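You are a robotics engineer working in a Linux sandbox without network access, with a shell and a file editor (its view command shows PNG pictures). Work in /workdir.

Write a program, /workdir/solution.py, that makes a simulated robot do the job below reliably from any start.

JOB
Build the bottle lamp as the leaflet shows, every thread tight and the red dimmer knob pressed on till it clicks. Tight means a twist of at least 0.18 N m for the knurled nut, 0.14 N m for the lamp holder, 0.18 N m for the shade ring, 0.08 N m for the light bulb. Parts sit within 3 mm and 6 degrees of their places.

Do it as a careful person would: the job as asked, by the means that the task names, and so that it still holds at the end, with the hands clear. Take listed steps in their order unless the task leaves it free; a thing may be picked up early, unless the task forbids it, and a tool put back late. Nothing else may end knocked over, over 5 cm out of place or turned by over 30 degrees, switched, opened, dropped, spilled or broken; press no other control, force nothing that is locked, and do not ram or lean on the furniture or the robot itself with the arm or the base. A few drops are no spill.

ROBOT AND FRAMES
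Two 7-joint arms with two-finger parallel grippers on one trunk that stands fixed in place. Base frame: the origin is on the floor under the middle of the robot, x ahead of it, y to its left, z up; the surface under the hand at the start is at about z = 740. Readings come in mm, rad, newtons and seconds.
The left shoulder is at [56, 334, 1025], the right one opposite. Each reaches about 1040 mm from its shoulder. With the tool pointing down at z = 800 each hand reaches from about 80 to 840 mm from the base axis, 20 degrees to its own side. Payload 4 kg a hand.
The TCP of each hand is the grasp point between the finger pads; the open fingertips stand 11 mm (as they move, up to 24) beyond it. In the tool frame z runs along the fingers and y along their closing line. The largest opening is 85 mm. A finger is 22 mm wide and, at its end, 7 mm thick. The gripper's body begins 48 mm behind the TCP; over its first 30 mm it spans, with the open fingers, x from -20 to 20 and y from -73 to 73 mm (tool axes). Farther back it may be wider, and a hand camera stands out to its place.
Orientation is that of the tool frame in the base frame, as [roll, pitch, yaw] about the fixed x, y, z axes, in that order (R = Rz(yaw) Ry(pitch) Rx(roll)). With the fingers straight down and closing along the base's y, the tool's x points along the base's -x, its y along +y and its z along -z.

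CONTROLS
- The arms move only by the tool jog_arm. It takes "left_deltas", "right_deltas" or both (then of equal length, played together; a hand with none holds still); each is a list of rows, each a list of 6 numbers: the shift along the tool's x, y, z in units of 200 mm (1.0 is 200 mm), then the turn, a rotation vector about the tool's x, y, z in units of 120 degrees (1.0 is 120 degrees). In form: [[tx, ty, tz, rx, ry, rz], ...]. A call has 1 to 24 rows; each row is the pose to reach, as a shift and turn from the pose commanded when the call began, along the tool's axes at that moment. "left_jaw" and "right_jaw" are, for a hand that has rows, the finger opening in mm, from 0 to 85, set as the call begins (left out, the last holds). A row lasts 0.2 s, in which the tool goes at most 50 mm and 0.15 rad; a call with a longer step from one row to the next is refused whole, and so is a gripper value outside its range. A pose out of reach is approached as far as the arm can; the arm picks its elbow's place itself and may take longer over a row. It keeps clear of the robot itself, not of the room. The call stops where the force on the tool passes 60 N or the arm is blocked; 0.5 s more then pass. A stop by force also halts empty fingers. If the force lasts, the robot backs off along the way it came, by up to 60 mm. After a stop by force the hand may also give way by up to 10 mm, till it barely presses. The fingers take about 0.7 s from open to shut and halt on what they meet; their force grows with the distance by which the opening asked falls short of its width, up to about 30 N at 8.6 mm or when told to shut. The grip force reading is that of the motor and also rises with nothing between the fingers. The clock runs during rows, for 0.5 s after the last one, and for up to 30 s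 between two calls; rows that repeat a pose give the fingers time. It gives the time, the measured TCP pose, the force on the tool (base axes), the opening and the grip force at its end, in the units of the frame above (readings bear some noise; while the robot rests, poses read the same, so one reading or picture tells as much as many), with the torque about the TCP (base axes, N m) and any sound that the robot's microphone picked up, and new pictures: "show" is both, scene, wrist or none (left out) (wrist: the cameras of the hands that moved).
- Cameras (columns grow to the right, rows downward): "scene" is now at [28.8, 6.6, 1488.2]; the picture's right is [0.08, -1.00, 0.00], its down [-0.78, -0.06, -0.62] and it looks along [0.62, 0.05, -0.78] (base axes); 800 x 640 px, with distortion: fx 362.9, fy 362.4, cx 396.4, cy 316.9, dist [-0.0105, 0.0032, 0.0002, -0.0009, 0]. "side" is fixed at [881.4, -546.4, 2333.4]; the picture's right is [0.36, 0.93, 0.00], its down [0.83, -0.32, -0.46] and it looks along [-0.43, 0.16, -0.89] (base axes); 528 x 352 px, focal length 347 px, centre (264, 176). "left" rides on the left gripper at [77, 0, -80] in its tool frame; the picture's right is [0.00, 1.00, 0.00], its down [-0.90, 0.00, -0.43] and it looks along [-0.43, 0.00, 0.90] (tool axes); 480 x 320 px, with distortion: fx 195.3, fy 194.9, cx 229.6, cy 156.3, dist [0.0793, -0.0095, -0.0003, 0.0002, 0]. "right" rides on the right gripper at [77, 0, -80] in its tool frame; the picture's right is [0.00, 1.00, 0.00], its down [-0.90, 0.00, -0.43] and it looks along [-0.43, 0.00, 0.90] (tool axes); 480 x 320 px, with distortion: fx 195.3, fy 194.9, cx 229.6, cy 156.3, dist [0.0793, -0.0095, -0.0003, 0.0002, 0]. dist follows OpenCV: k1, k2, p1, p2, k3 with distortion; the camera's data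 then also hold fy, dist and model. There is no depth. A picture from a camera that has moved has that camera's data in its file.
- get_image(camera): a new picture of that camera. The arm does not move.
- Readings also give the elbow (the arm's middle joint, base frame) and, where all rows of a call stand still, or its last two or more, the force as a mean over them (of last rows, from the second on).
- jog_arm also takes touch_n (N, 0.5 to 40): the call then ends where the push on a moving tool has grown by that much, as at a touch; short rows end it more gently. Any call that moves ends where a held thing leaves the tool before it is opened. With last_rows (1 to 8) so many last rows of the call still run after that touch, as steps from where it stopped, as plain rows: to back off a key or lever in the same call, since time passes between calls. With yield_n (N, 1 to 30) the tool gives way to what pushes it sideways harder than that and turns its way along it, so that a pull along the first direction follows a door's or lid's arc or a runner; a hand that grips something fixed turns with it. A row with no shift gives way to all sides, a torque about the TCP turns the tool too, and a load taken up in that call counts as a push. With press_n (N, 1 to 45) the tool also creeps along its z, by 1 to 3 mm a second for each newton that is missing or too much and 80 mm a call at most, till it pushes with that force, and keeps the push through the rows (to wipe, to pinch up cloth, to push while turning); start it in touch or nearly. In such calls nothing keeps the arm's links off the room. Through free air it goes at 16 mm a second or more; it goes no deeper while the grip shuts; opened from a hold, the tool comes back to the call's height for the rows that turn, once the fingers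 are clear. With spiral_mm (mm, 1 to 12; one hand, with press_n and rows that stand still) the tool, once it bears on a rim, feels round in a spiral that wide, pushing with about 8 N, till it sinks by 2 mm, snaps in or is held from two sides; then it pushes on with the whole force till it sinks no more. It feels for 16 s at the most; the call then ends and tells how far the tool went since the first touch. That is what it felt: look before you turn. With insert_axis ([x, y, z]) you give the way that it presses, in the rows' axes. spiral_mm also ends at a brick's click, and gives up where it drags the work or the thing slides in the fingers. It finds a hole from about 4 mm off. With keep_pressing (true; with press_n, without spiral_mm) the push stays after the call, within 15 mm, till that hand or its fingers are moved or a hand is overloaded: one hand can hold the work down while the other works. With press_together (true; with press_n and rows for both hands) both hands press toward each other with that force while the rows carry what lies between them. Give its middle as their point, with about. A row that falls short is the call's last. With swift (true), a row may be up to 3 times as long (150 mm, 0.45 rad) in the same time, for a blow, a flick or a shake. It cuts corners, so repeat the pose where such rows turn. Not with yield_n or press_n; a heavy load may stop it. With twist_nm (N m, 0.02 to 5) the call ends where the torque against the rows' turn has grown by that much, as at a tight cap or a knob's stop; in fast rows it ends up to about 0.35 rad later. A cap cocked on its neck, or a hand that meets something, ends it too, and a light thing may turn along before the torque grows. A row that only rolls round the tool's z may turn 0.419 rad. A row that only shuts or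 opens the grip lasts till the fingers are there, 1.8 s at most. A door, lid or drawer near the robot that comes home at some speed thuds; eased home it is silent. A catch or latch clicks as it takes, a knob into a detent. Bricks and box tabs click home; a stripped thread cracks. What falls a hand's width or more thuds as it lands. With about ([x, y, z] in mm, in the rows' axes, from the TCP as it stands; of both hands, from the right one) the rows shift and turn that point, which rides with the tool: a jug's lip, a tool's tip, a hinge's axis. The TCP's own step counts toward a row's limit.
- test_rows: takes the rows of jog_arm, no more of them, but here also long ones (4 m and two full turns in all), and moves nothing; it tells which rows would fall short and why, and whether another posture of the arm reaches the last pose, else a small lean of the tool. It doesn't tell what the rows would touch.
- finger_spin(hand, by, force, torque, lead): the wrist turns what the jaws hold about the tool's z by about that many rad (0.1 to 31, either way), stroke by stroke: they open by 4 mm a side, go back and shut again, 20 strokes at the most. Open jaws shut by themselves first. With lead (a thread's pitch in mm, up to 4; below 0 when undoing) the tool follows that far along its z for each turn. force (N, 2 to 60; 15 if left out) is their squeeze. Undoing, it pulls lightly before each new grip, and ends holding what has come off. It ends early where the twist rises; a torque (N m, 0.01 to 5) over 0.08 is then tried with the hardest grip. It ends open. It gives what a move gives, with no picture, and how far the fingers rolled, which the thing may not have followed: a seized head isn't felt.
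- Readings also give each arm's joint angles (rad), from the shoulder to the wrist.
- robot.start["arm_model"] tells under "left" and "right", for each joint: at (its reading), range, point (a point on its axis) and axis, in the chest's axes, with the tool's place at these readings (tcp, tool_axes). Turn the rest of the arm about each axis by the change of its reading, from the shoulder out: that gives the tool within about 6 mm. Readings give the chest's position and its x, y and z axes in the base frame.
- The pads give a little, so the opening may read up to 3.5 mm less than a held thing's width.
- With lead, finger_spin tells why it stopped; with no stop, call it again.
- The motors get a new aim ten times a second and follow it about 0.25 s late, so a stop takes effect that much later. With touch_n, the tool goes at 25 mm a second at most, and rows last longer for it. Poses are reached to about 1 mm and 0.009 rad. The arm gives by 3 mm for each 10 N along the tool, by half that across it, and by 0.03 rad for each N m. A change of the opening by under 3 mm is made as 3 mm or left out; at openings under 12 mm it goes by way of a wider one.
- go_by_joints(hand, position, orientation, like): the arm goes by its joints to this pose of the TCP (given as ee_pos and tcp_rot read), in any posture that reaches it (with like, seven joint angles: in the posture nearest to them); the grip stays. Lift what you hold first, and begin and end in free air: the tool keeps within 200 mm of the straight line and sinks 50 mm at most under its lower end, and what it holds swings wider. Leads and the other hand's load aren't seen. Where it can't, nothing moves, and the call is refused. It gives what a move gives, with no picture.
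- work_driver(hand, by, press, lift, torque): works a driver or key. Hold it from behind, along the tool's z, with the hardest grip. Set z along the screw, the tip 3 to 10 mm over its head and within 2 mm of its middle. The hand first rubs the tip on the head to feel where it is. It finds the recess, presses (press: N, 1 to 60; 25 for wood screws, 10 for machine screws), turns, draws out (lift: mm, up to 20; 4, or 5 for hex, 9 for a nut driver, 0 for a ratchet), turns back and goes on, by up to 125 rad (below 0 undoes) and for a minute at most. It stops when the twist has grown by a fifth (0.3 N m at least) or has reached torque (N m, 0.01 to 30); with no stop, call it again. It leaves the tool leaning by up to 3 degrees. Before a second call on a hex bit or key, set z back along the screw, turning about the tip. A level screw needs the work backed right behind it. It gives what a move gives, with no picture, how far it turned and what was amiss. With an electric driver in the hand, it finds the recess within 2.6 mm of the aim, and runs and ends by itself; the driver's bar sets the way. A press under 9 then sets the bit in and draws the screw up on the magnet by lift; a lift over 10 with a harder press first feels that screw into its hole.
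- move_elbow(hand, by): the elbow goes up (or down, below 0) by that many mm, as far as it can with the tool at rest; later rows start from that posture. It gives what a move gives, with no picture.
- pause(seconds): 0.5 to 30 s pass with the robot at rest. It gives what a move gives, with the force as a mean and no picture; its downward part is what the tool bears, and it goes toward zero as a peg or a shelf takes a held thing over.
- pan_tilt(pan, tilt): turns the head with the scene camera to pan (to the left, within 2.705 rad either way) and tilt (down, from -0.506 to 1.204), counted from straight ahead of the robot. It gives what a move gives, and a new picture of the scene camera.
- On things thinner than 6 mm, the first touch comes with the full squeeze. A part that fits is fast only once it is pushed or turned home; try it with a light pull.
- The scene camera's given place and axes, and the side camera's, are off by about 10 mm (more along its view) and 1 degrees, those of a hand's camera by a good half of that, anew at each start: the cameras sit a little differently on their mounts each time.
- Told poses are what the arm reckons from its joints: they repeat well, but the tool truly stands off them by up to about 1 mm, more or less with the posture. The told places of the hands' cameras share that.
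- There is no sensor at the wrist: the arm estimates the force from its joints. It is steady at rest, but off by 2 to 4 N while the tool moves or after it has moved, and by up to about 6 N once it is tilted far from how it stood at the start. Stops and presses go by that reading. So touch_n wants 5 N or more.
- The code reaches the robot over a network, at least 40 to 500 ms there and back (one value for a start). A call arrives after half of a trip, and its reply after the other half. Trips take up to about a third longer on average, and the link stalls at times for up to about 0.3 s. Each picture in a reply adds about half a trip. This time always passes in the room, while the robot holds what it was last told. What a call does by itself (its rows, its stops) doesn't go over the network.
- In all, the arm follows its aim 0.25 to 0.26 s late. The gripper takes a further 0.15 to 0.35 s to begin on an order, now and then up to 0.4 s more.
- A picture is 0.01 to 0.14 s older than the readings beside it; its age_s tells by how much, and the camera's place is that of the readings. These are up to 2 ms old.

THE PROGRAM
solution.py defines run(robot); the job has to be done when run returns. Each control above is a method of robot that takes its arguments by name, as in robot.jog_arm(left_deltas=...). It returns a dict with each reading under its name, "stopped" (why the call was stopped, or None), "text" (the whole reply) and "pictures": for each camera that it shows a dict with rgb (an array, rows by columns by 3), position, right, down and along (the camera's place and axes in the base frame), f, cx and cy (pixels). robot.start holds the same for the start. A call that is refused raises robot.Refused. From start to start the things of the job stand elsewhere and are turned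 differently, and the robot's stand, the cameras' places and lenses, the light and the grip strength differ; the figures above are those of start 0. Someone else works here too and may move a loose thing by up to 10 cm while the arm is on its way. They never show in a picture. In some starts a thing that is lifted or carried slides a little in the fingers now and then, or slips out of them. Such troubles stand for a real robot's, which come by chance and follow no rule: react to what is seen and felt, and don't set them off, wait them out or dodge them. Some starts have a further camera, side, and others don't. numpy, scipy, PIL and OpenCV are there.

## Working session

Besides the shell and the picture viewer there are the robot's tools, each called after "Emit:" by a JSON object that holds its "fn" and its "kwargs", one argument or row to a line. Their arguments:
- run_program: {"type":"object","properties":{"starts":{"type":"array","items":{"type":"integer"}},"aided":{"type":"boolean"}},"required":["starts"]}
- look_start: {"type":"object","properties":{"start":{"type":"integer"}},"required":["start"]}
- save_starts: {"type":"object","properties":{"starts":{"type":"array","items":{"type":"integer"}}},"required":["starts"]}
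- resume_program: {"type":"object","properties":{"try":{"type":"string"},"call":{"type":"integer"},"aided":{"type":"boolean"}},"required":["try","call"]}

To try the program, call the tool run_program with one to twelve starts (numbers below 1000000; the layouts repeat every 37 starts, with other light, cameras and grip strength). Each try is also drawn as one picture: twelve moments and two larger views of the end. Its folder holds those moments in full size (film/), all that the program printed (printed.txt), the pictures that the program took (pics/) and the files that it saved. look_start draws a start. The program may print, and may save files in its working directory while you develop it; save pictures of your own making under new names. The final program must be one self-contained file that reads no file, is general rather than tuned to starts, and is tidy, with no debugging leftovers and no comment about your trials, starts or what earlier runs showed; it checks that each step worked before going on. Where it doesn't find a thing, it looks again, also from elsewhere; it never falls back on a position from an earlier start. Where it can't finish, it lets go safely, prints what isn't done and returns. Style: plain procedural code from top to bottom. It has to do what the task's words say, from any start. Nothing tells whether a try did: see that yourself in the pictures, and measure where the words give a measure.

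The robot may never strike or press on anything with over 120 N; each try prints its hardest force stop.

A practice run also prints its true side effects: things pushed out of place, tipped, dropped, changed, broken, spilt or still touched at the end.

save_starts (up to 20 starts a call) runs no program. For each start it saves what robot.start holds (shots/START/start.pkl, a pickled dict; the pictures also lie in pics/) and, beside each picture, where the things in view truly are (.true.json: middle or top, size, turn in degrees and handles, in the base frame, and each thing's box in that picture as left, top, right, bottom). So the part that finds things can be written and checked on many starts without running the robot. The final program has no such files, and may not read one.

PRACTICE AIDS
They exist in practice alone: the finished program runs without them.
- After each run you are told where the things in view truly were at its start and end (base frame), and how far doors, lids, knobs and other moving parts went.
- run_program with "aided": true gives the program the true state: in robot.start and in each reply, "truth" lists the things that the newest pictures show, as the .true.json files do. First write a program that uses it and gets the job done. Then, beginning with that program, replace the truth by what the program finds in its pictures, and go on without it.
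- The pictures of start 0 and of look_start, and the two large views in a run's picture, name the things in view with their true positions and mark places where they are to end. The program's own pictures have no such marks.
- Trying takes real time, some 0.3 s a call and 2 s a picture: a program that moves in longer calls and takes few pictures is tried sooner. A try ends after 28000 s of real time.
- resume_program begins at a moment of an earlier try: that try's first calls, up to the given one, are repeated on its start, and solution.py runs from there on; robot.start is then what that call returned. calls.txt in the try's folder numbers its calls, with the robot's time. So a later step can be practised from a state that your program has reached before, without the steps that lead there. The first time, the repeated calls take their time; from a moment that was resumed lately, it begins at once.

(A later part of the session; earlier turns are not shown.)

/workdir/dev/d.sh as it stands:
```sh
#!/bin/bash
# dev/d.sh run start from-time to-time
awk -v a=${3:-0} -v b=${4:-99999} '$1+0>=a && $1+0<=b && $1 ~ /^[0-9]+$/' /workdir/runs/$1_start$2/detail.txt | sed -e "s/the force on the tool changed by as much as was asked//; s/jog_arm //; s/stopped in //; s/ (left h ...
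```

```bash
cd /workdir && cat src/g_world.py
```

```text
# ---------------------------------------------------------------- what lies where

def part_posts(skip=()):
    return [post for name, place in STATE["parts"].items() if name not in skip for post in posts_of(name, place)]


def fixtures():
    """Posts for the bulb's stand and the pegs of the board."""
    stand = [(*on_board(-30 + x, -150 + y)[:2], 11.0, TABLE_Z, 765.0) for x in (-11, 11) for y in (-11, 11)]
    return stand + [(*on_board(-90, y)[:2], 4.5, TABLE_Z, 760.0) for y in (160, 230, 300)]


def obstacles(skip=()):
    """Posts for all that stands on the table; until it has been surveyed, one big post."""
    return part_posts(skip) + fixtures() if STATE["surveyed"] else [(600.0, 0.0, 600.0, TABLE_Z, 990.0)]


def lamp_parts():
    return ["foot"] + STATE["built"]


def loose_kin(name):
    """The parts, not yet on the lamp, that have the same colour as this one."""
    return [other for other in LOOKS if LOOKS[other][0] == LOOKS[name][0] and other not in STATE["built"]]


def overlap(fits):
    return any(apart(a["centre"], b["centre"]) < 0.8 * (radius_of(m) + radius_of(n))
               for (m, a), (n, b) in itertools.combinations(fits.items(), 2))


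def note_place(name, place):
    """Notes where a part is; what is built on the foot goes along with it."""
    STATE["parts"][name] = place
    for built in STATE["built"] if name == "foot" else []:
        before = STATE["parts"][built]
        STATE["parts"][built] = dict(before, centre=np.r_[seat_of(built)["centre"][:2], before["centre"][2]])


def seat_of(name):
    """The place of a part on the finished lamp, its spokes turned as the leaflet shows them from above."""
    centre = np.r_[STATE["parts"]["foot"]["centre"][:2], STEPS[name][0] + half_height(name)]
    guide = STATE["parts"]["carrier"]["spoke"] if name == "shade" else STATE["shaft"]
    return upright(centre + STATE["shaft"] * (name == "knob"), heading(guide) + 45)


def run_of(name):
    """How far above its seat a part rests before it is screwed or pressed home."""
    return THREADS[name][0] if name in THREADS else 2.0 * (name == "knob")


# ---------------------------------------------------------------- looking

def look(hand):
    STATE["pictures"][hand] = call("get_image", camera=hand)["pictures"][hand]
    STATE["aim"][hand] = None
    return make_view(STATE["pictures"][hand], hand, pose(hand), opening(hand))


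def look_at(target, radius, distances, slant, skip=()):
    """Takes a picture of the surroundings of a point, about slant off the vertical.

    It is taken from where little hides the point, the table is behind it, and it has not just been seen from.
    """
    azimuths, tilts, distances = combinations(np.arange(-180, 180, 20), (-10, 10, 30, 45, 60, 80), distances)
    rots = tool_rot(azimuths, tilts)
    rays = rots @ CAMERA_AXES[:, 2]
    eyes, bearings = target - distances[:, None] * rays, unit(rays[:, :2])
    positions, posts = eyes - rots @ CAMERA_PLACE, obstacles()
    seen = 1 - hidden(eyes[:, None], target + circle(radius, 8), part_posts(skip)).mean(1)
    backed = on_table(target + rays * (TABLE_Z - target[2]) / rays[:, 2:]) | (slant > 45)
    stale = sum(np.maximum(bearings @ bearing, 0) for point, bearing in STATE["looks"] if np.linalg.norm(point - target) < 30)
    merits = 50 * seen + 10 * backed - 15 * stale - 0.4 * np.abs(np.abs(tilts - 25.5) - slant) - 0.06 * distances + jitter(len(rots))
    choices = []
    for hand in HANDS:
        gaps = clearance(hand, positions, rots, 85, posts)
        turns = np.abs(elbow_up(hand, positions, rots)[2] - usual_joints(hand, pose(hand))).max(1)
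        way = np.linalg.norm(positions - pose(hand)[0], axis=1) + 100 * turns + 300 * STATE["parked"][hand]
        total = merits + np.where(gaps > 10, np.minimum(gaps, 28), -np.inf) + reach_merit(hand, [positions], rots) - 0.012 * way
        choices.append((total.max(), hand, total.argmax()))
    merit, hand, best = max(choices)
    if not np.isfinite(merit):
        raise StepFailed("no hand gets a look at it")
    STATE["looks"].append((target, bearings[best]))
    travel(hand, positions[best], rots[best], 85)
    return look(hand)


def look_closely(name, spot, slant, skip):
    """Takes a picture of a spot from a distance that suits the part's size."""
    return look_at(spot, radius_of(name), 1.5 * size_of(name) + np.array([160, 220, 300]), slant, skip)


def survey(_):
    """Looks over the table with both hands, calibrates their cameras and notes where the parts lie."""
    views = []
    for hand, side in zip(HANDS, (1, -1)):
        for eye, azimuth, tilt, jaw in (((520, 290, 1165), 0, 25, 85), ((440, 150, 1130), -60, 8, 40),
                                        ((560, 260, 1150), -75, 50, 85), ((450, 240, 1150), 40, 25, 55)):
            rot = tool_rot(side * azimuth, tilt)
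            travel(hand, np.array(eye) * [1, side, 1] - rot @ CAMERA_PLACE, rot, jaw)
            views.append(look(hand))
    calibrate(views)
    find_leaflet(views)
    find_parts(views)
    if "foot" not in STATE["parts"]:
        hunt("foot")
    STATE["surveyed"] = True


def find_parts(views):
    """Notes the places of all parts, sharing out the spots among those of one colour."""
    for kin in dict.fromkeys(tuple(loose_kin(name)) for name in LOOKS):
        blockers = part_posts()
        fits = [search(views, name, on_board(50, 0), (270, 600), blockers, 2 + len(kin)) + [None] for name in kin]
        shares = [{name: fit for name, fit in zip(kin, share) if fit} for share in itertools.product(*fits)]
        STATE["parts"].update(max((share for share in shares if not overlap(share)),
                                  key=lambda share: sum(fit["merit"] for fit in share.values())))


def review(view, near, skip):
    """Notes which loose parts round a point have been moved."""
    for name, place in list(STATE["parts"].items()):
        if name not in lamp_parts() + skip and apart(place["centre"], near) < 220:
            blockers = part_posts([name])
            weight, colour, _ = evidence(view, name, place["centre"], place["axis"], level_moves(4.0), blockers)
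            if weight > 0.3 and colour.max() < 0.2:
                for fit in search([view], name, place["centre"], (120, 120), blockers, 2)[:1]:
                    if convincing(name, fit):
                        STATE["parts"][name] = fit


def inspect(name):
    """Looks closely at where a part is thought to be and notes which one lies there and how.

    Gives the view if it is this part.
    """
    place, kin = STATE["parts"][name], loose_kin(name)
    skip = lamp_parts() if name == "foot" else [other for other in kin if other in STATE["parts"]
                                                and apart(STATE["parts"][other]["centre"], place["centre"]) < 15]
    spot = place["centre"] - UP * (90 if name == "foot" else 0)
    view = look_closely(name, spot, 35, skip)
    review(view, spot, skip)
    blockers = part_posts(skip)
    fits = [(other, fit) for other in kin for tilt in LOOKS[other][1] for fit in fit_at([view], other, spot, tilt, blockers)]
    fits.append((name, polish([view], name, place["centre"], place["axis"], blockers)))
    found, fit = max(fits, key=lambda entry: entry[1]["merit"] * (1.08 if entry[0] == name else 1.0))
    if found == name and convincing(name, fit):
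        note_place(name, fit)
        return view
    STATE["lost at"][name] = spot
    if name != "foot":
        del STATE["parts"][name]
    if convincing(found, fit):
        STATE["lost at"][name] = STATE["parts"].get(found, place)["centre"]
        STATE["parts"][found] = fit
    return None


def hunt(name):
    """Looks over the table, from where a part was last seen outward, and gives a close view of it."""
    last, refuted = np.r_[STATE["lost at"].get(name, on_board(0, 0))[:2], BOARD_Z], []
    spots = sorted((on_board(x, y) for x in (-110, 130) for y in (-450, -270, -90, 90, 270, 450)), key=lambda spot: apart(spot, last))
    for spot in [last, last] + spots:
        try:
            view = look_at(spot, 70.0, (300, 370, 450), 15)
        except StepFailed:
            continue
        blockers = part_posts(lamp_parts() if name == "foot" else [name])
        for fit in search([view], name, spot, (190, 190), blockers, 6)[:2]:
            if convincing(name, fit, 0.7) and all(apart(fit["centre"], other) > 15 for other in refuted):
                note_place(name, fit)
                close = inspect(name)
                if close:
                    return close
                refuted.append(fit["centre"])
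    raise StepFailed("it is nowhere to be seen")


def locate(name):
    """Makes sure where a loose part lies and gives a close view of it."""
    return (inspect(name) if name in STATE["parts"] else None) or hunt(name)


def see_which_way_up(name, view):
    """Takes a second look at a part that has fallen on one of its ends, and goes by both; gives the new view."""
    place, blockers = STATE["parts"][name], part_posts([name])
    views = [view, look_closely(name, place["centre"], 35, [name])]
    fit = max((polish(views, name, place["centre"], sign * place["axis"], blockers) for sign in (1, -1)), key=lambda fit: fit["score"])
    if convincing(name, fit):
        note_place(name, fit)
    return views[1]


def track(name, views):
    """Fits a loose part anew with the last of these views added; tells whether it is still there."""
    place = STATE["parts"][name]
    blockers = blocking(views, place["centre"], 2 * size_of(name), part_posts([name]))
    centre = best_move(views[-1:], name, place["centre"], place["axis"], level_moves(7.0), blockers)[1]
    fits = [polish(views, name, start, place["axis"], blockers) for start in (place["centre"], centre)]
    fit = max(fits, key=lambda fit: fit["score"])
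    last = rated(views[-1:], name, fit["centre"], fit["axis"], blockers)
    there = last["score"] > 0.2 or last["edges"] > 0.55
    if there:
        note_place(name, fit)
    return there


def see_lamp(view, blockers=(), skip=()):
    """Fits the foot with all that is built on it to a view and notes where it stands."""
    foot = STATE["parts"]["foot"]
    expected = np.r_[foot["centre"][:2], eye_of(view)[0][2] - 170]
    section = np.vstack([raised(SHAPES[name], STATE["parts"][name]["centre"][2] - expected[2])
                         for name in lamp_parts() if name != "knob" and name not in skip])
    for reach in (0, 120):
        tries = [slide(view, section, expected + [x, y, 0], UP, 12.0, blockers) for x, y in disc(reach, 17.0)]
        starts = [expected] + [start for _, start in sorted(tries, key=lambda entry: -entry[0])[:4]]
        centre, _, support = max((refine([view], section, start, UP, (3, 3, 0), blockers=blockers) for start in starts),
                                 key=lambda fit: fit[2])
        if support > 0.52 and apart(centre, expected) < 5:
            break
    moved = apart(centre, expected) > 10
    if support < (0.5 if moved else 0.35):
        STATE["lamp unsure"] = True
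        raise StepFailed("the lamp is not where it was")
    note_place("foot", dict(foot, centre=np.r_[centre[:2], foot["centre"][2]]))
    if moved:
        raise LampMoved("the lamp has been moved")


def see_hold(view):
    """Fits the held part to a view, in case it has slid or swung in the fingers since it was picked up."""
    hand, (position, rot) = view["hand"], view["tool"]
    hold = STATE["held"][hand]
    name, side = hold["name"], rot[:, 1]
    guess, height = carried(hold, rot, position), np.mean(GRIPS[name][:2]) - half_height(name)
    pivot = guess["centre"] + height * guess["axis"]
    across = unit(np.cross(pivot - eye_of(view)[0], side))
    frame = np.array([side, across, np.cross(side, across)]).T

    def fit_from(centre, axis, depth, lean):
        centre, axis, support = refine([view], raised(SHAPES[name], -height), centre + height * axis, axis,
                                       (0.2, 2.0, depth), (lean, 0), (2.0, 1.25, 1.25), frame=frame)
        return support - 0.004 * angle_between(axis, guess["axis"]), centre - height * axis, axis

    moves = np.arange(-10, 10.1, 0.5)[:, None] * across
    axes = Rotation.from_rotvec(np.radians([0, -3, 3, -7, 7, -15, 15, -25, 25])[:, None] * side).apply(guess["axis"])
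    tries = [(*best_move([view], name, pivot - height * axis, axis, moves), axis) for axis in axes]
    starts = [(pivot - height * axis, axis) for axis in axes[:3]] + [entry[1:] for entry in sorted(tries, key=lambda entry: -entry[0])[:3]]
    free = max((fit_from(centre, axis, 0.8, 4.0) for centre, axis in starts), key=lambda fit: fit[0])
    firm = fit_from(guess["centre"], guess["axis"], 0, 0 if hold["stood"] else 1.0)
    support, centre, axis = free if free[0] > firm[0] + (0.09 if name == "shade" else 0.12) else firm
    if support < 0.22:
        raise StepFailed("it cannot be made out in the fingers")
    place = {"centre": centre, "axis": axis, "spoke": frame_along(axis, guess["axis"]) @ guess["spoke"]}
    note_hold(hand, name, place, hold["stood"])
    return place


def note_hold(hand, name, place, stood):
    """Notes a part in the tool frame, and whether it stood upright when it was gripped, which makes its tilt sure."""
    position, rot = pose(hand)
    hold = carried(place, rot.T, -rot.T @ position)
    STATE["held"][hand] = dict(hold, name=name, stood=stood, spheres=spheres_of(name, hold))


def held_place(hand):
    position, rot = pose(hand)
    return carried(STATE["held"][hand], rot, position)


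def see_on_lamp(name):
    """Looks for a part on the lamp and notes it there; gives how far it is above its seat, or None if it is not seated."""
    seat, others = seat_of(name), [other for other in lamp_parts() if other != name]
    loose, play = name in ("knob", "shade"), 1.8 * (name == "collar")
    view = look_closely(name, seat["centre"], 0 if name == "shade" else 60, [name] if name == "knob" else others + [name])
    hiding = posts_of(name, seat)
    see_lamp(view, hiding[-1:] if name == "shade" else hiding, [name])
    if name == "shade":
        bulb = refine([view], SHAPES["bulb"], STATE["parts"]["bulb"]["centre"], UP, (3, 3, 0), blockers=hiding[-1:])[0]
        note_place("foot", upright(np.r_[bulb[:2], STATE["parts"]["foot"]["centre"][2]]))
    seat = seat_of(name)
    blockers = [post for other in others for post in posts_of(other, STATE["parts"][other], 0.5)]
    blockers = [] if name == "shade" else blocking([view], seat["centre"], 3 * size_of(name), blockers + part_posts(others + [name]))
    rises = np.arange(-2.0, STEPS[name][1] - STEPS[name][0] + 6, 0.5)[:, None]
    moves, fits = np.vstack([rises * UP + aside for aside in (0 * UP, *circle(play, 6))]), []
    for moves, price in ((moves[moves[:, 2] < run_of(name) + 3], 1.0), (moves, 0.7)):
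        centre = best_move([view], name, seat["centre"], UP, level_moves(9.0) if loose else moves, blockers)[1]
        centre = refine([view], SHAPES[name], centre, UP, (3, 3, 0) if loose else (play / 2, play / 2, 2), blockers=blockers)[0]
        fits.append((price, rated([view], name, centre, UP, blockers)))
    fit = max(fits, key=lambda entry: entry[0] * entry[1]["score"])[1]
    if name in STATE["built"]:
        STATE["built"].remove(name)
    if fit["score"] < (0.09 if fit["edges"] > 0.42 or name in ("collar", "shade") else 0.27):
        STATE["parts"].pop(name, None)
        STATE["lost at"][name] = seat["centre"]
        return None
    spoke = find_spoke([view], name, fit, blockers) if name in SPOKED else fit["spoke"]
    STATE["parts"][name] = dict(fit, spoke=spoke)
    rise = fit["centre"][2] - seat["centre"][2]
    if apart(fit["centre"], seat["centre"]) > (2.0 if name == "shade" else 4.5) or rise > run_of(name) + 3.5:
        return None
    STATE["built"].append(name)
    STATE["parts"][name] = upright(seat["centre"] + np.clip(rise, 0, run_of(name)) * UP, heading(spoke))
    return rise
```

```bash
cd /workdir && dev/d.sh 031 0 1270 1420 | head -70; cat dev/spy.py | head -120
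```

```text
 1272 screw_down True 
 1276 look #85 l [ 529. 98. 1097.] [ 60. -10. 0.] 
 1276 see_lamp err [-0.4 1.1 0.5] tilt 0(0) 
 1276 see_on_lamp rise 0.6 ring err [-0.4 1.1 0.4] tilt 0(0) true [1001.0, 1013.0] 
 1276 STEP bulb
 1280 look #86 l [615. -43. 890.] [ 40. -10. -0.] 
 1280 inspect bulb score 0.72 err [1. 2. 0.5] tilt 0(0) 
 1280 plan_grasp plan_placing right merit -0.5 phi -30 tool [-80. -30. 0.] jaw 58 
 1292 look #87 r [589. -69. 854.] [-80. -30. -0.] 
 1292 track True bulb score 0.58 err [0.2 1. 0.5] tilt 0(0) 
 1298 grip True w 41.3 
 1303 look #88 r [ 546. 76. 1092.] [-111. -30. -0.] 
 1303 see_hold bulb moved [ 1.9 -0.1 -5.5] 24.8 deg err [-3.3 -2.9 1.7] tilt 25(9) !! | prior err [-1.9 1.2 -2.2] tilt 0(9) SLID
 1303 see_lamp err [-1. -0.3 0.5] tilt 0(0) 
 1306 look #89 r [ 546. 70. 1087.] [-96. -54. -0.] 
 1306 see_hold bulb moved [ 0.4 -0.2 0.4] 0.0 deg err [-2.9 -3.5 -1.1] tilt 0(26) !! | prior err [-3.1 -3.6 -0.4] tilt 0(26) SLID
 1306 see_lamp err [-0.6 -0.1 0.5] tilt 0(0) 
 1309 lower_part True underside 1009.1 
 1309 {} ['heard: thud'] [517.7, 71.9, 1059.3] F [0.6, 0.4, 2.5] w 51.8
 1318 look #90 r [ 535. -27. 1071.] [100. 80. -0.] 
 1318 see_lamp err [-0.6 2. 0.5] tilt 0(0) 
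 1318 see_on_lamp rise None bulb none true [735.0, 796.0] 
 1330 look #91 l [ 499. 187. 1071.] [-80. 80. 0.] 
 1330 see_lamp err [-0.7 -0.6 0.5] tilt 0(0) 
 1330 see_on_lamp rise None bulb none true [735.0, 796.0] 
 1330 FAILED bulb: it does not sit right on the lamp ['fit_part', 'fit_part']
 1335 look #92 l [ 486. 66. 1144.] [-160. -10. -0.] 
 1335 see_lamp err [0.7 0.6 0.5] tilt 0(0) 
 1335 see_on_lamp rise None bulb none true [735.0, 796.0] 
 1339 look #93 l [536. 173. 921.] [-100. 45. 0.] 
 1344 look #94 l [ 475. 42. 1090.] [-140. 10. -0.] 
 1347 look #95 l [ 502. -40. 1014.] [-100. 10. -0.] 
 1352 look #96 l [527. 273. 921.] [-100. 45. -0.] 
 1356 look #97 l [734. 95. 922.] [-80. 45. 0.] 
 1359 look #98 l [701. 257. 920.] [-60. 45. -0.] 
 1369 look #99 r [ 520. -167. 946.] [60. 10. -0.] 
 1371 look #100 r [ 482. -222. 872.] [ 80. -10. 0.] 
 1371 inspect bulb score 0.83 err [-0.1 0.9 0.8] tilt 71(71) 
 1371 hunt bulb (8.9s)
 1371 plan_grasp plan_placing right merit 1.5 phi -40 tool [-63. 31. 0.] jaw 58 
 1381 look #101 r [ 466. -238. 827.] [-63. 31. -0.] 
 1381 track True bulb score 0.86 err [-0.6 0.4 0.8] tilt 71(71) 
 1387 grip True w 40.6 
 1393 look #102 r [ 549. 71. 1095.] [-78. -40. 0.] 
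 1393 see_hold bulb moved [ 0.1 -0.1 0.5] 1.2 deg err [-0. 0.1 1.5] tilt 1(1) | prior err [-0.1 -0.1 2. ] tilt 0(1)
 1393 see_lamp err [-0.9 -0.1 0.5] tilt 0(0) 
 1396 lower_part True underside 1011.8 
 1404 look #103 r [ 512. 75. 1150.] [20. 10. 0.] 
 1404 see_lamp err [0.2 0.2 0.5] tilt 0(0) 
 1404 see_on_lamp rise 8.4 bulb err [ 0.2 0.2 -0.5] tilt 0(0) true [1011.0, 1080.0] 
 1415 look #104 l [ 519. 77. 1098.] [-30. 0. 0.] 
 1415 see_lamp err [0.1 1.2 0.5] tilt 0(0) 
 1419 finger_spin {} ['fingers rolled: 6.248'] [518.1, 78.4, 1065.7] F [1.0, -0.3, 0.2] w 60.5


# ======================================================== development only
import pickle,time,traceback,copy
np.set_printoptions(precision=1,suppress=True,linewidth=190)
NAMES={'foot':'lamp foot','knob':'dimmer knob','cup':'brass foot cup','bottle':'drilled bottle','collar':'twine collar','cap':'brass neck cap','yellow bead':'yellow wooden bead','spacer':'white spacer','green bead':'green wooden bead','nut':'knurled nut','holder':'lamp holder','carrier':'shade carrier','ring':'shade ring','bulb':'light bulb','shade':'lamp shade'}
TR={};LOG=[];DET=open('detail.txt','w');CTX=[]
def say(*a):DET.write(' '.join(['%6.0f'%STATE['reply']['time'],*map(str,a)])+'\n');DET.flush()
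def tool_angles(rot):
    a,r,p=Rotation.from_matrix(rot@np.diag([1.,-1,-1])).as_euler('ZXY',degrees=True);return np.array([a,-p,r]).round()
def err(n,pl):
    t=TR.get(NAMES[n])
    if t is None or pl is None:return '?'
    c=np.array(t['centre'],float)
    if n=='carrier':c[2]-=2.2
    tilt=angle_between(pl['axis'],UP)
    dt=min(tilt,180-tilt)-min(t['tilt'],180-t['tilt']) if n in SYMMETRIC else tilt-t['tilt']
    d=pl['centre']-c
    return 'err %s tilt %.0f(%.0f)%s'%(d,tilt,t['tilt'],' !!' if np.hypot(*d[:2])>2.2 or abs(d[2])>2.5 or abs(dt)>5 else '')
class Tap:
    def __init__(s,r):s.r=r;s.start=r.start;s.Refused=r.Refused
    def __getattr__(s,n):
        def f(**a):
            r=getattr(s.r,n)(**a)
            for t in r.get('truth') or []:TR[t['name']]=dict(t,time=r.get('time'))
            ex=[l for l in r['text'].split('\n') if l.startswith(('heard','fingers rolled','the left tool went','the right tool went'))]
            if n=='go_by_joints' and r['time']>25 or n=='move_elbow' and a['by']>150:say('      NOTE',n,a['hand'],a.get('by'))
            if r.get('stopped') or ex or 'press_n' in a:
                h=a.get('hand') or ('left' if 'left_deltas' in a else 'right')
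                say('     ',n,{k:v for k,v in a.items() if k in('press_n','touch_n','spiral_mm')},(r.get('stopped') or '')[:95].split(';')[0],ex,r.get(h+'_ee_pos'),'F',r.get(h+'_contact_force'),'w',r.get(h+'_grip_width'))
            return r
        return f
def spy(name,after):
    fn=globals()[name]
    def w(*a,**k):
        CTX.append(name);t0=time.process_time()
        try:r=fn(*a,**k)
        finally:CTX.pop()
        try:
            m=after(r,*a)
            if m is not None:say('  '*len(CTX),name,m,'(%.1fs)'%(time.process_time()-t0) if time.process_time()-t0>4 else '')
        except Exception as e:say('spy',name,repr(e))
        return r
    globals()[name]=w
def _look(v,h):
    keep={k:copy.deepcopy(STATE.get(k)) for k in('parts','built','held','fallen','mounts','wood','board','leaflet','shaft','lost at')}
    LOG.append(dict(ctx=list(CTX),setbacks=STATE['setbacks'],cam=h,pic=STATE['pictures'][h],pose=v['tool'],w=v['width'],time=STATE['reply']['time'],all=dict(TR),state=keep,step=STATE.get('step')))
    return '#%d %s %s %s'%(len(LOG)-1,h[0],v['tool'][0].round(),tool_angles(v['tool'][1]))
def sc(n):
    p=STATE['parts'].get(n);return '%s score %.2f %s'%(n,p.get('score',-1),err(n,p)) if p else n+' none'
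spy('look',_look)
spy('find_parts',lambda r,v:'\n'+'\n'.join('            '+sc(n) for n in LOOKS))
spy('inspect',lambda r,n:sc(n))
spy('track',lambda r,n,v:'%s %s'%(r,sc(n)))
spy('plan_grasp',lambda g,n,o:'%s %s'%(o.__name__,g and '%s merit %.1f phi %.0f tool %s jaw %.0f'%(g['hand'],g['merit'],np.degrees(np.arctan2(g['hold']['axis'][0],-g['hold']['axis'][2])),tool_angles(g['rot']),g['jaw'])))
spy('grip',lambda r,h,n,p:'%s w %.1f'%(r,opening(h)))
_see_hold=see_hold
def see_hold(v):
    g=held_place(v['hand']);n=STATE['held'][v['hand']]['name'];p=_see_hold(v)
    say('  '*len(CTX),'see_hold',n,'moved',v['tool'][1].T@(p['centre']-g['centre']),'%.1f deg'%angle_between(p['axis'],g['axis']),err(n,p),'| prior',err(n,g).replace('!!','SLID'));return p
spy('see_lamp',lambda r,*a:err('foot',STATE['parts']['foot']))
spy('find_shaft',lambda r,*a:'%s %s %s'%(r,r and '%.1f at %.0f'%(np.linalg.norm(STATE['shaft']),heading(STATE['shaft'])),'lamp foot' in TR and wrap(TR['lamp foot']['yaw']-90)))
spy('see_on_lamp',lambda r,n:'rise %s %s true %s'%(r if r is None else round(r,1),sc(n),TR.get(NAMES[n],{}).get('foot_top_z')))
spy('lower_part',lambda r,h,n:'%s underside %.1f'%(r,underside(h)))
spy('press_knob',lambda r:STATE['clicked'])
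spy('screw_down',lambda r,n:r)
spy('slide_lamp',lambda r:'')
spy('follow',lambda r,h,p,*a:None if r else 'NOTE short %s %s %s'%(h,pose(h)[0]-p,STATE['reply'][h+'_joint angles']))
spy('hunt',lambda r,n:n)
spy('set_down',lambda r,h:h)
spy('pass_over',lambda r,h:h)
spy('look_at',lambda *a:None)
spy('line_up',lambda *a:None)
spy('pick',lambda *a:None)
_persist=persist
def persist(step,name):
    STATE['step']=name;say('STEP',name);return _persist(step,name)
import builtins;_print=builtins.print
def print(*a):
    import sys
    e=sys.exc_info()[1]
    if e is not None:say('FAILED' if isinstance(e,StepFailed) else 'FAILED BUG '+repr(e),*a,[f.name for f in traceback.extract_tb(e.__traceback__) if f.name not in('w','s','persist')])
    _print('%.0f'%STATE['reply']['time'],*a)
_run=run
def run(robot):
    for t in robot.start.get('truth') or []:TR[t['name']]=t
    try:_run(Tap(robot))
    except Exception as e:_print('CRASH',repr(e));say(traceback.format_exc())
    finally:
        print('robot time %.0f, cpu %.0f'%(STATE['reply']['time'],time.process_time()));pickle.dump(LOG,open('log.pkl','wb'))
```

```bash
cd /workdir && export OMP_NUM_THREADS=1 OPENBLAS_NUM_THREADS=1 && cat tmp/show.py; cat tmp/replay.py; python3 tmp/show.py 031:0 87 88 89 102
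```

```text
exec(open('/workdir/dev/vis.py').read())
# show.py run:start k k k ...
run,s=sys.argv[1].split(':');s=int(s);L=runlog(run,s)
ims=[]
for k in map(int,sys.argv[2:]):
    im=np.ascontiguousarray(L[k]['pic']['rgb'][:,:,::-1].astype(np.uint8));cv2.putText(im,str(k),(4,16),0,0.6,(0,0,255),2);ims.append(im)
while len(ims)%3:ims.append(0*ims[0])
cv2.imwrite('/workdir/tmp/o.png',np.vstack([np.hstack(ims[i:i+3]) for i in range(0,len(ims),3)]))
exec(open('/workdir/dev/vis.py').read())
# replay.py what run:start ...   (what: inspect, lamp, hold, track)
what=sys.argv[1].split(',');only=os.environ.get('ONLY')
def D(n,p,e):
    t=e['all'][NAMES[n]];c=true_place(e,n)[0];tilt=angle_between(p['axis'],UP)
    dt=min(tilt,180-tilt)-min(t['tilt'],180-t['tilt']) if n in SYMMETRIC else tilt-t['tilt']
    return p['centre']-c,dt
def F(d,dt):return '%5.1f %5.1f %5.1f t%3.0f%s'%(*d,dt,' !!' if np.hypot(*d[:2])>2.2 or abs(d[2])>2.5 or abs(dt)>5 else '')
for a in sys.argv[2:]:
    run,s=a.split(':');s=int(s);L=runlog(run,s)
    for k,e in enumerate(L):
        n=e['step'];ctx=e['ctx']
        if n not in LOOKS or (only and n not in only.split(',')):continue
        v=adopt(e,s);look_at=lambda *a,**k:v;pose=lambda h:v['tool'];tag='%d#%d %-11s'%(s,k,n)
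        try:
            if 'inspect' in what and ctx[-2:]==['inspect','look_at'] and n in STATE['parts']:
                ok=inspect(n);p=STATE['parts'].get(n);print(tag,'inspect',p and '%.2f %.2f %s'%(p.get('score',0),p.get('edges',0),F(*D(n,p,e))))
            if 'track' in what and ctx[-1:]==['pick']:
                ok=track(n,[V(L[k-1]),v]);p=STATE['parts'][n];r=rated([v],n,p['centre'],p['axis'],blocking([v],p['centre'],2*size_of(n),part_posts([n])));print(tag,'track',ok,'%.2f %.2f %s'%(r['score'],r['edges'],F(*D(n,p,e))))
            if 'lamp' in what and ctx[-2:]==['see_on_lamp','look_at']:
                _r=rated;got=[]
                def rated(*a):got.append(_r(*a));return got[-1]
                try:r=see_on_lamp(n)
                finally:rated=_r
                print(tag,'on lamp',None if r is None else round(r,1),'true %.0f'%(e['all'][NAMES[n]]['foot_top_z'][0]-STEPS[n][0]),' / '.join('%.2f %.2f %s'%(p['score'],p['edges'],F(*D(n,p,e))) for p in got[:1 if np.allclose(got[0]['centre'],got[1]['centre'],atol=1) else 2]),'foot',D('foot',STATE['parts']['foot'],e)[0][:2].round(1))
            if 'hold' in what and ctx[-1:]==['line_up']:
                h=STATE['held'][v['hand']]
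                if 'stood' not in h:
                    j=max(j for j in range(k) if L[j]['ctx'][-1:]==['pick']);h['stood']=abs((L[j]['pose'][1].T@UP)@h['axis'])>0.9999
                    if L[k-1]['ctx'][-1:]!=['pick']:continue
                g=held_place(v['hand']);_r=refine;got=[]
                def refine(*a,**k):got.append(_r(*a,**k));return got[-1]
                try:p=see_hold(v)
                finally:refine=_r
                print(tag,'hold prior',F(*D(n,g,e)),'| fit',F(*D(n,p,e)),'| %.2f alt %.2f'%(got[-1][2],max(x[2] for x in got[:-1])))
        except StepFailed as x:print(tag,x)
```

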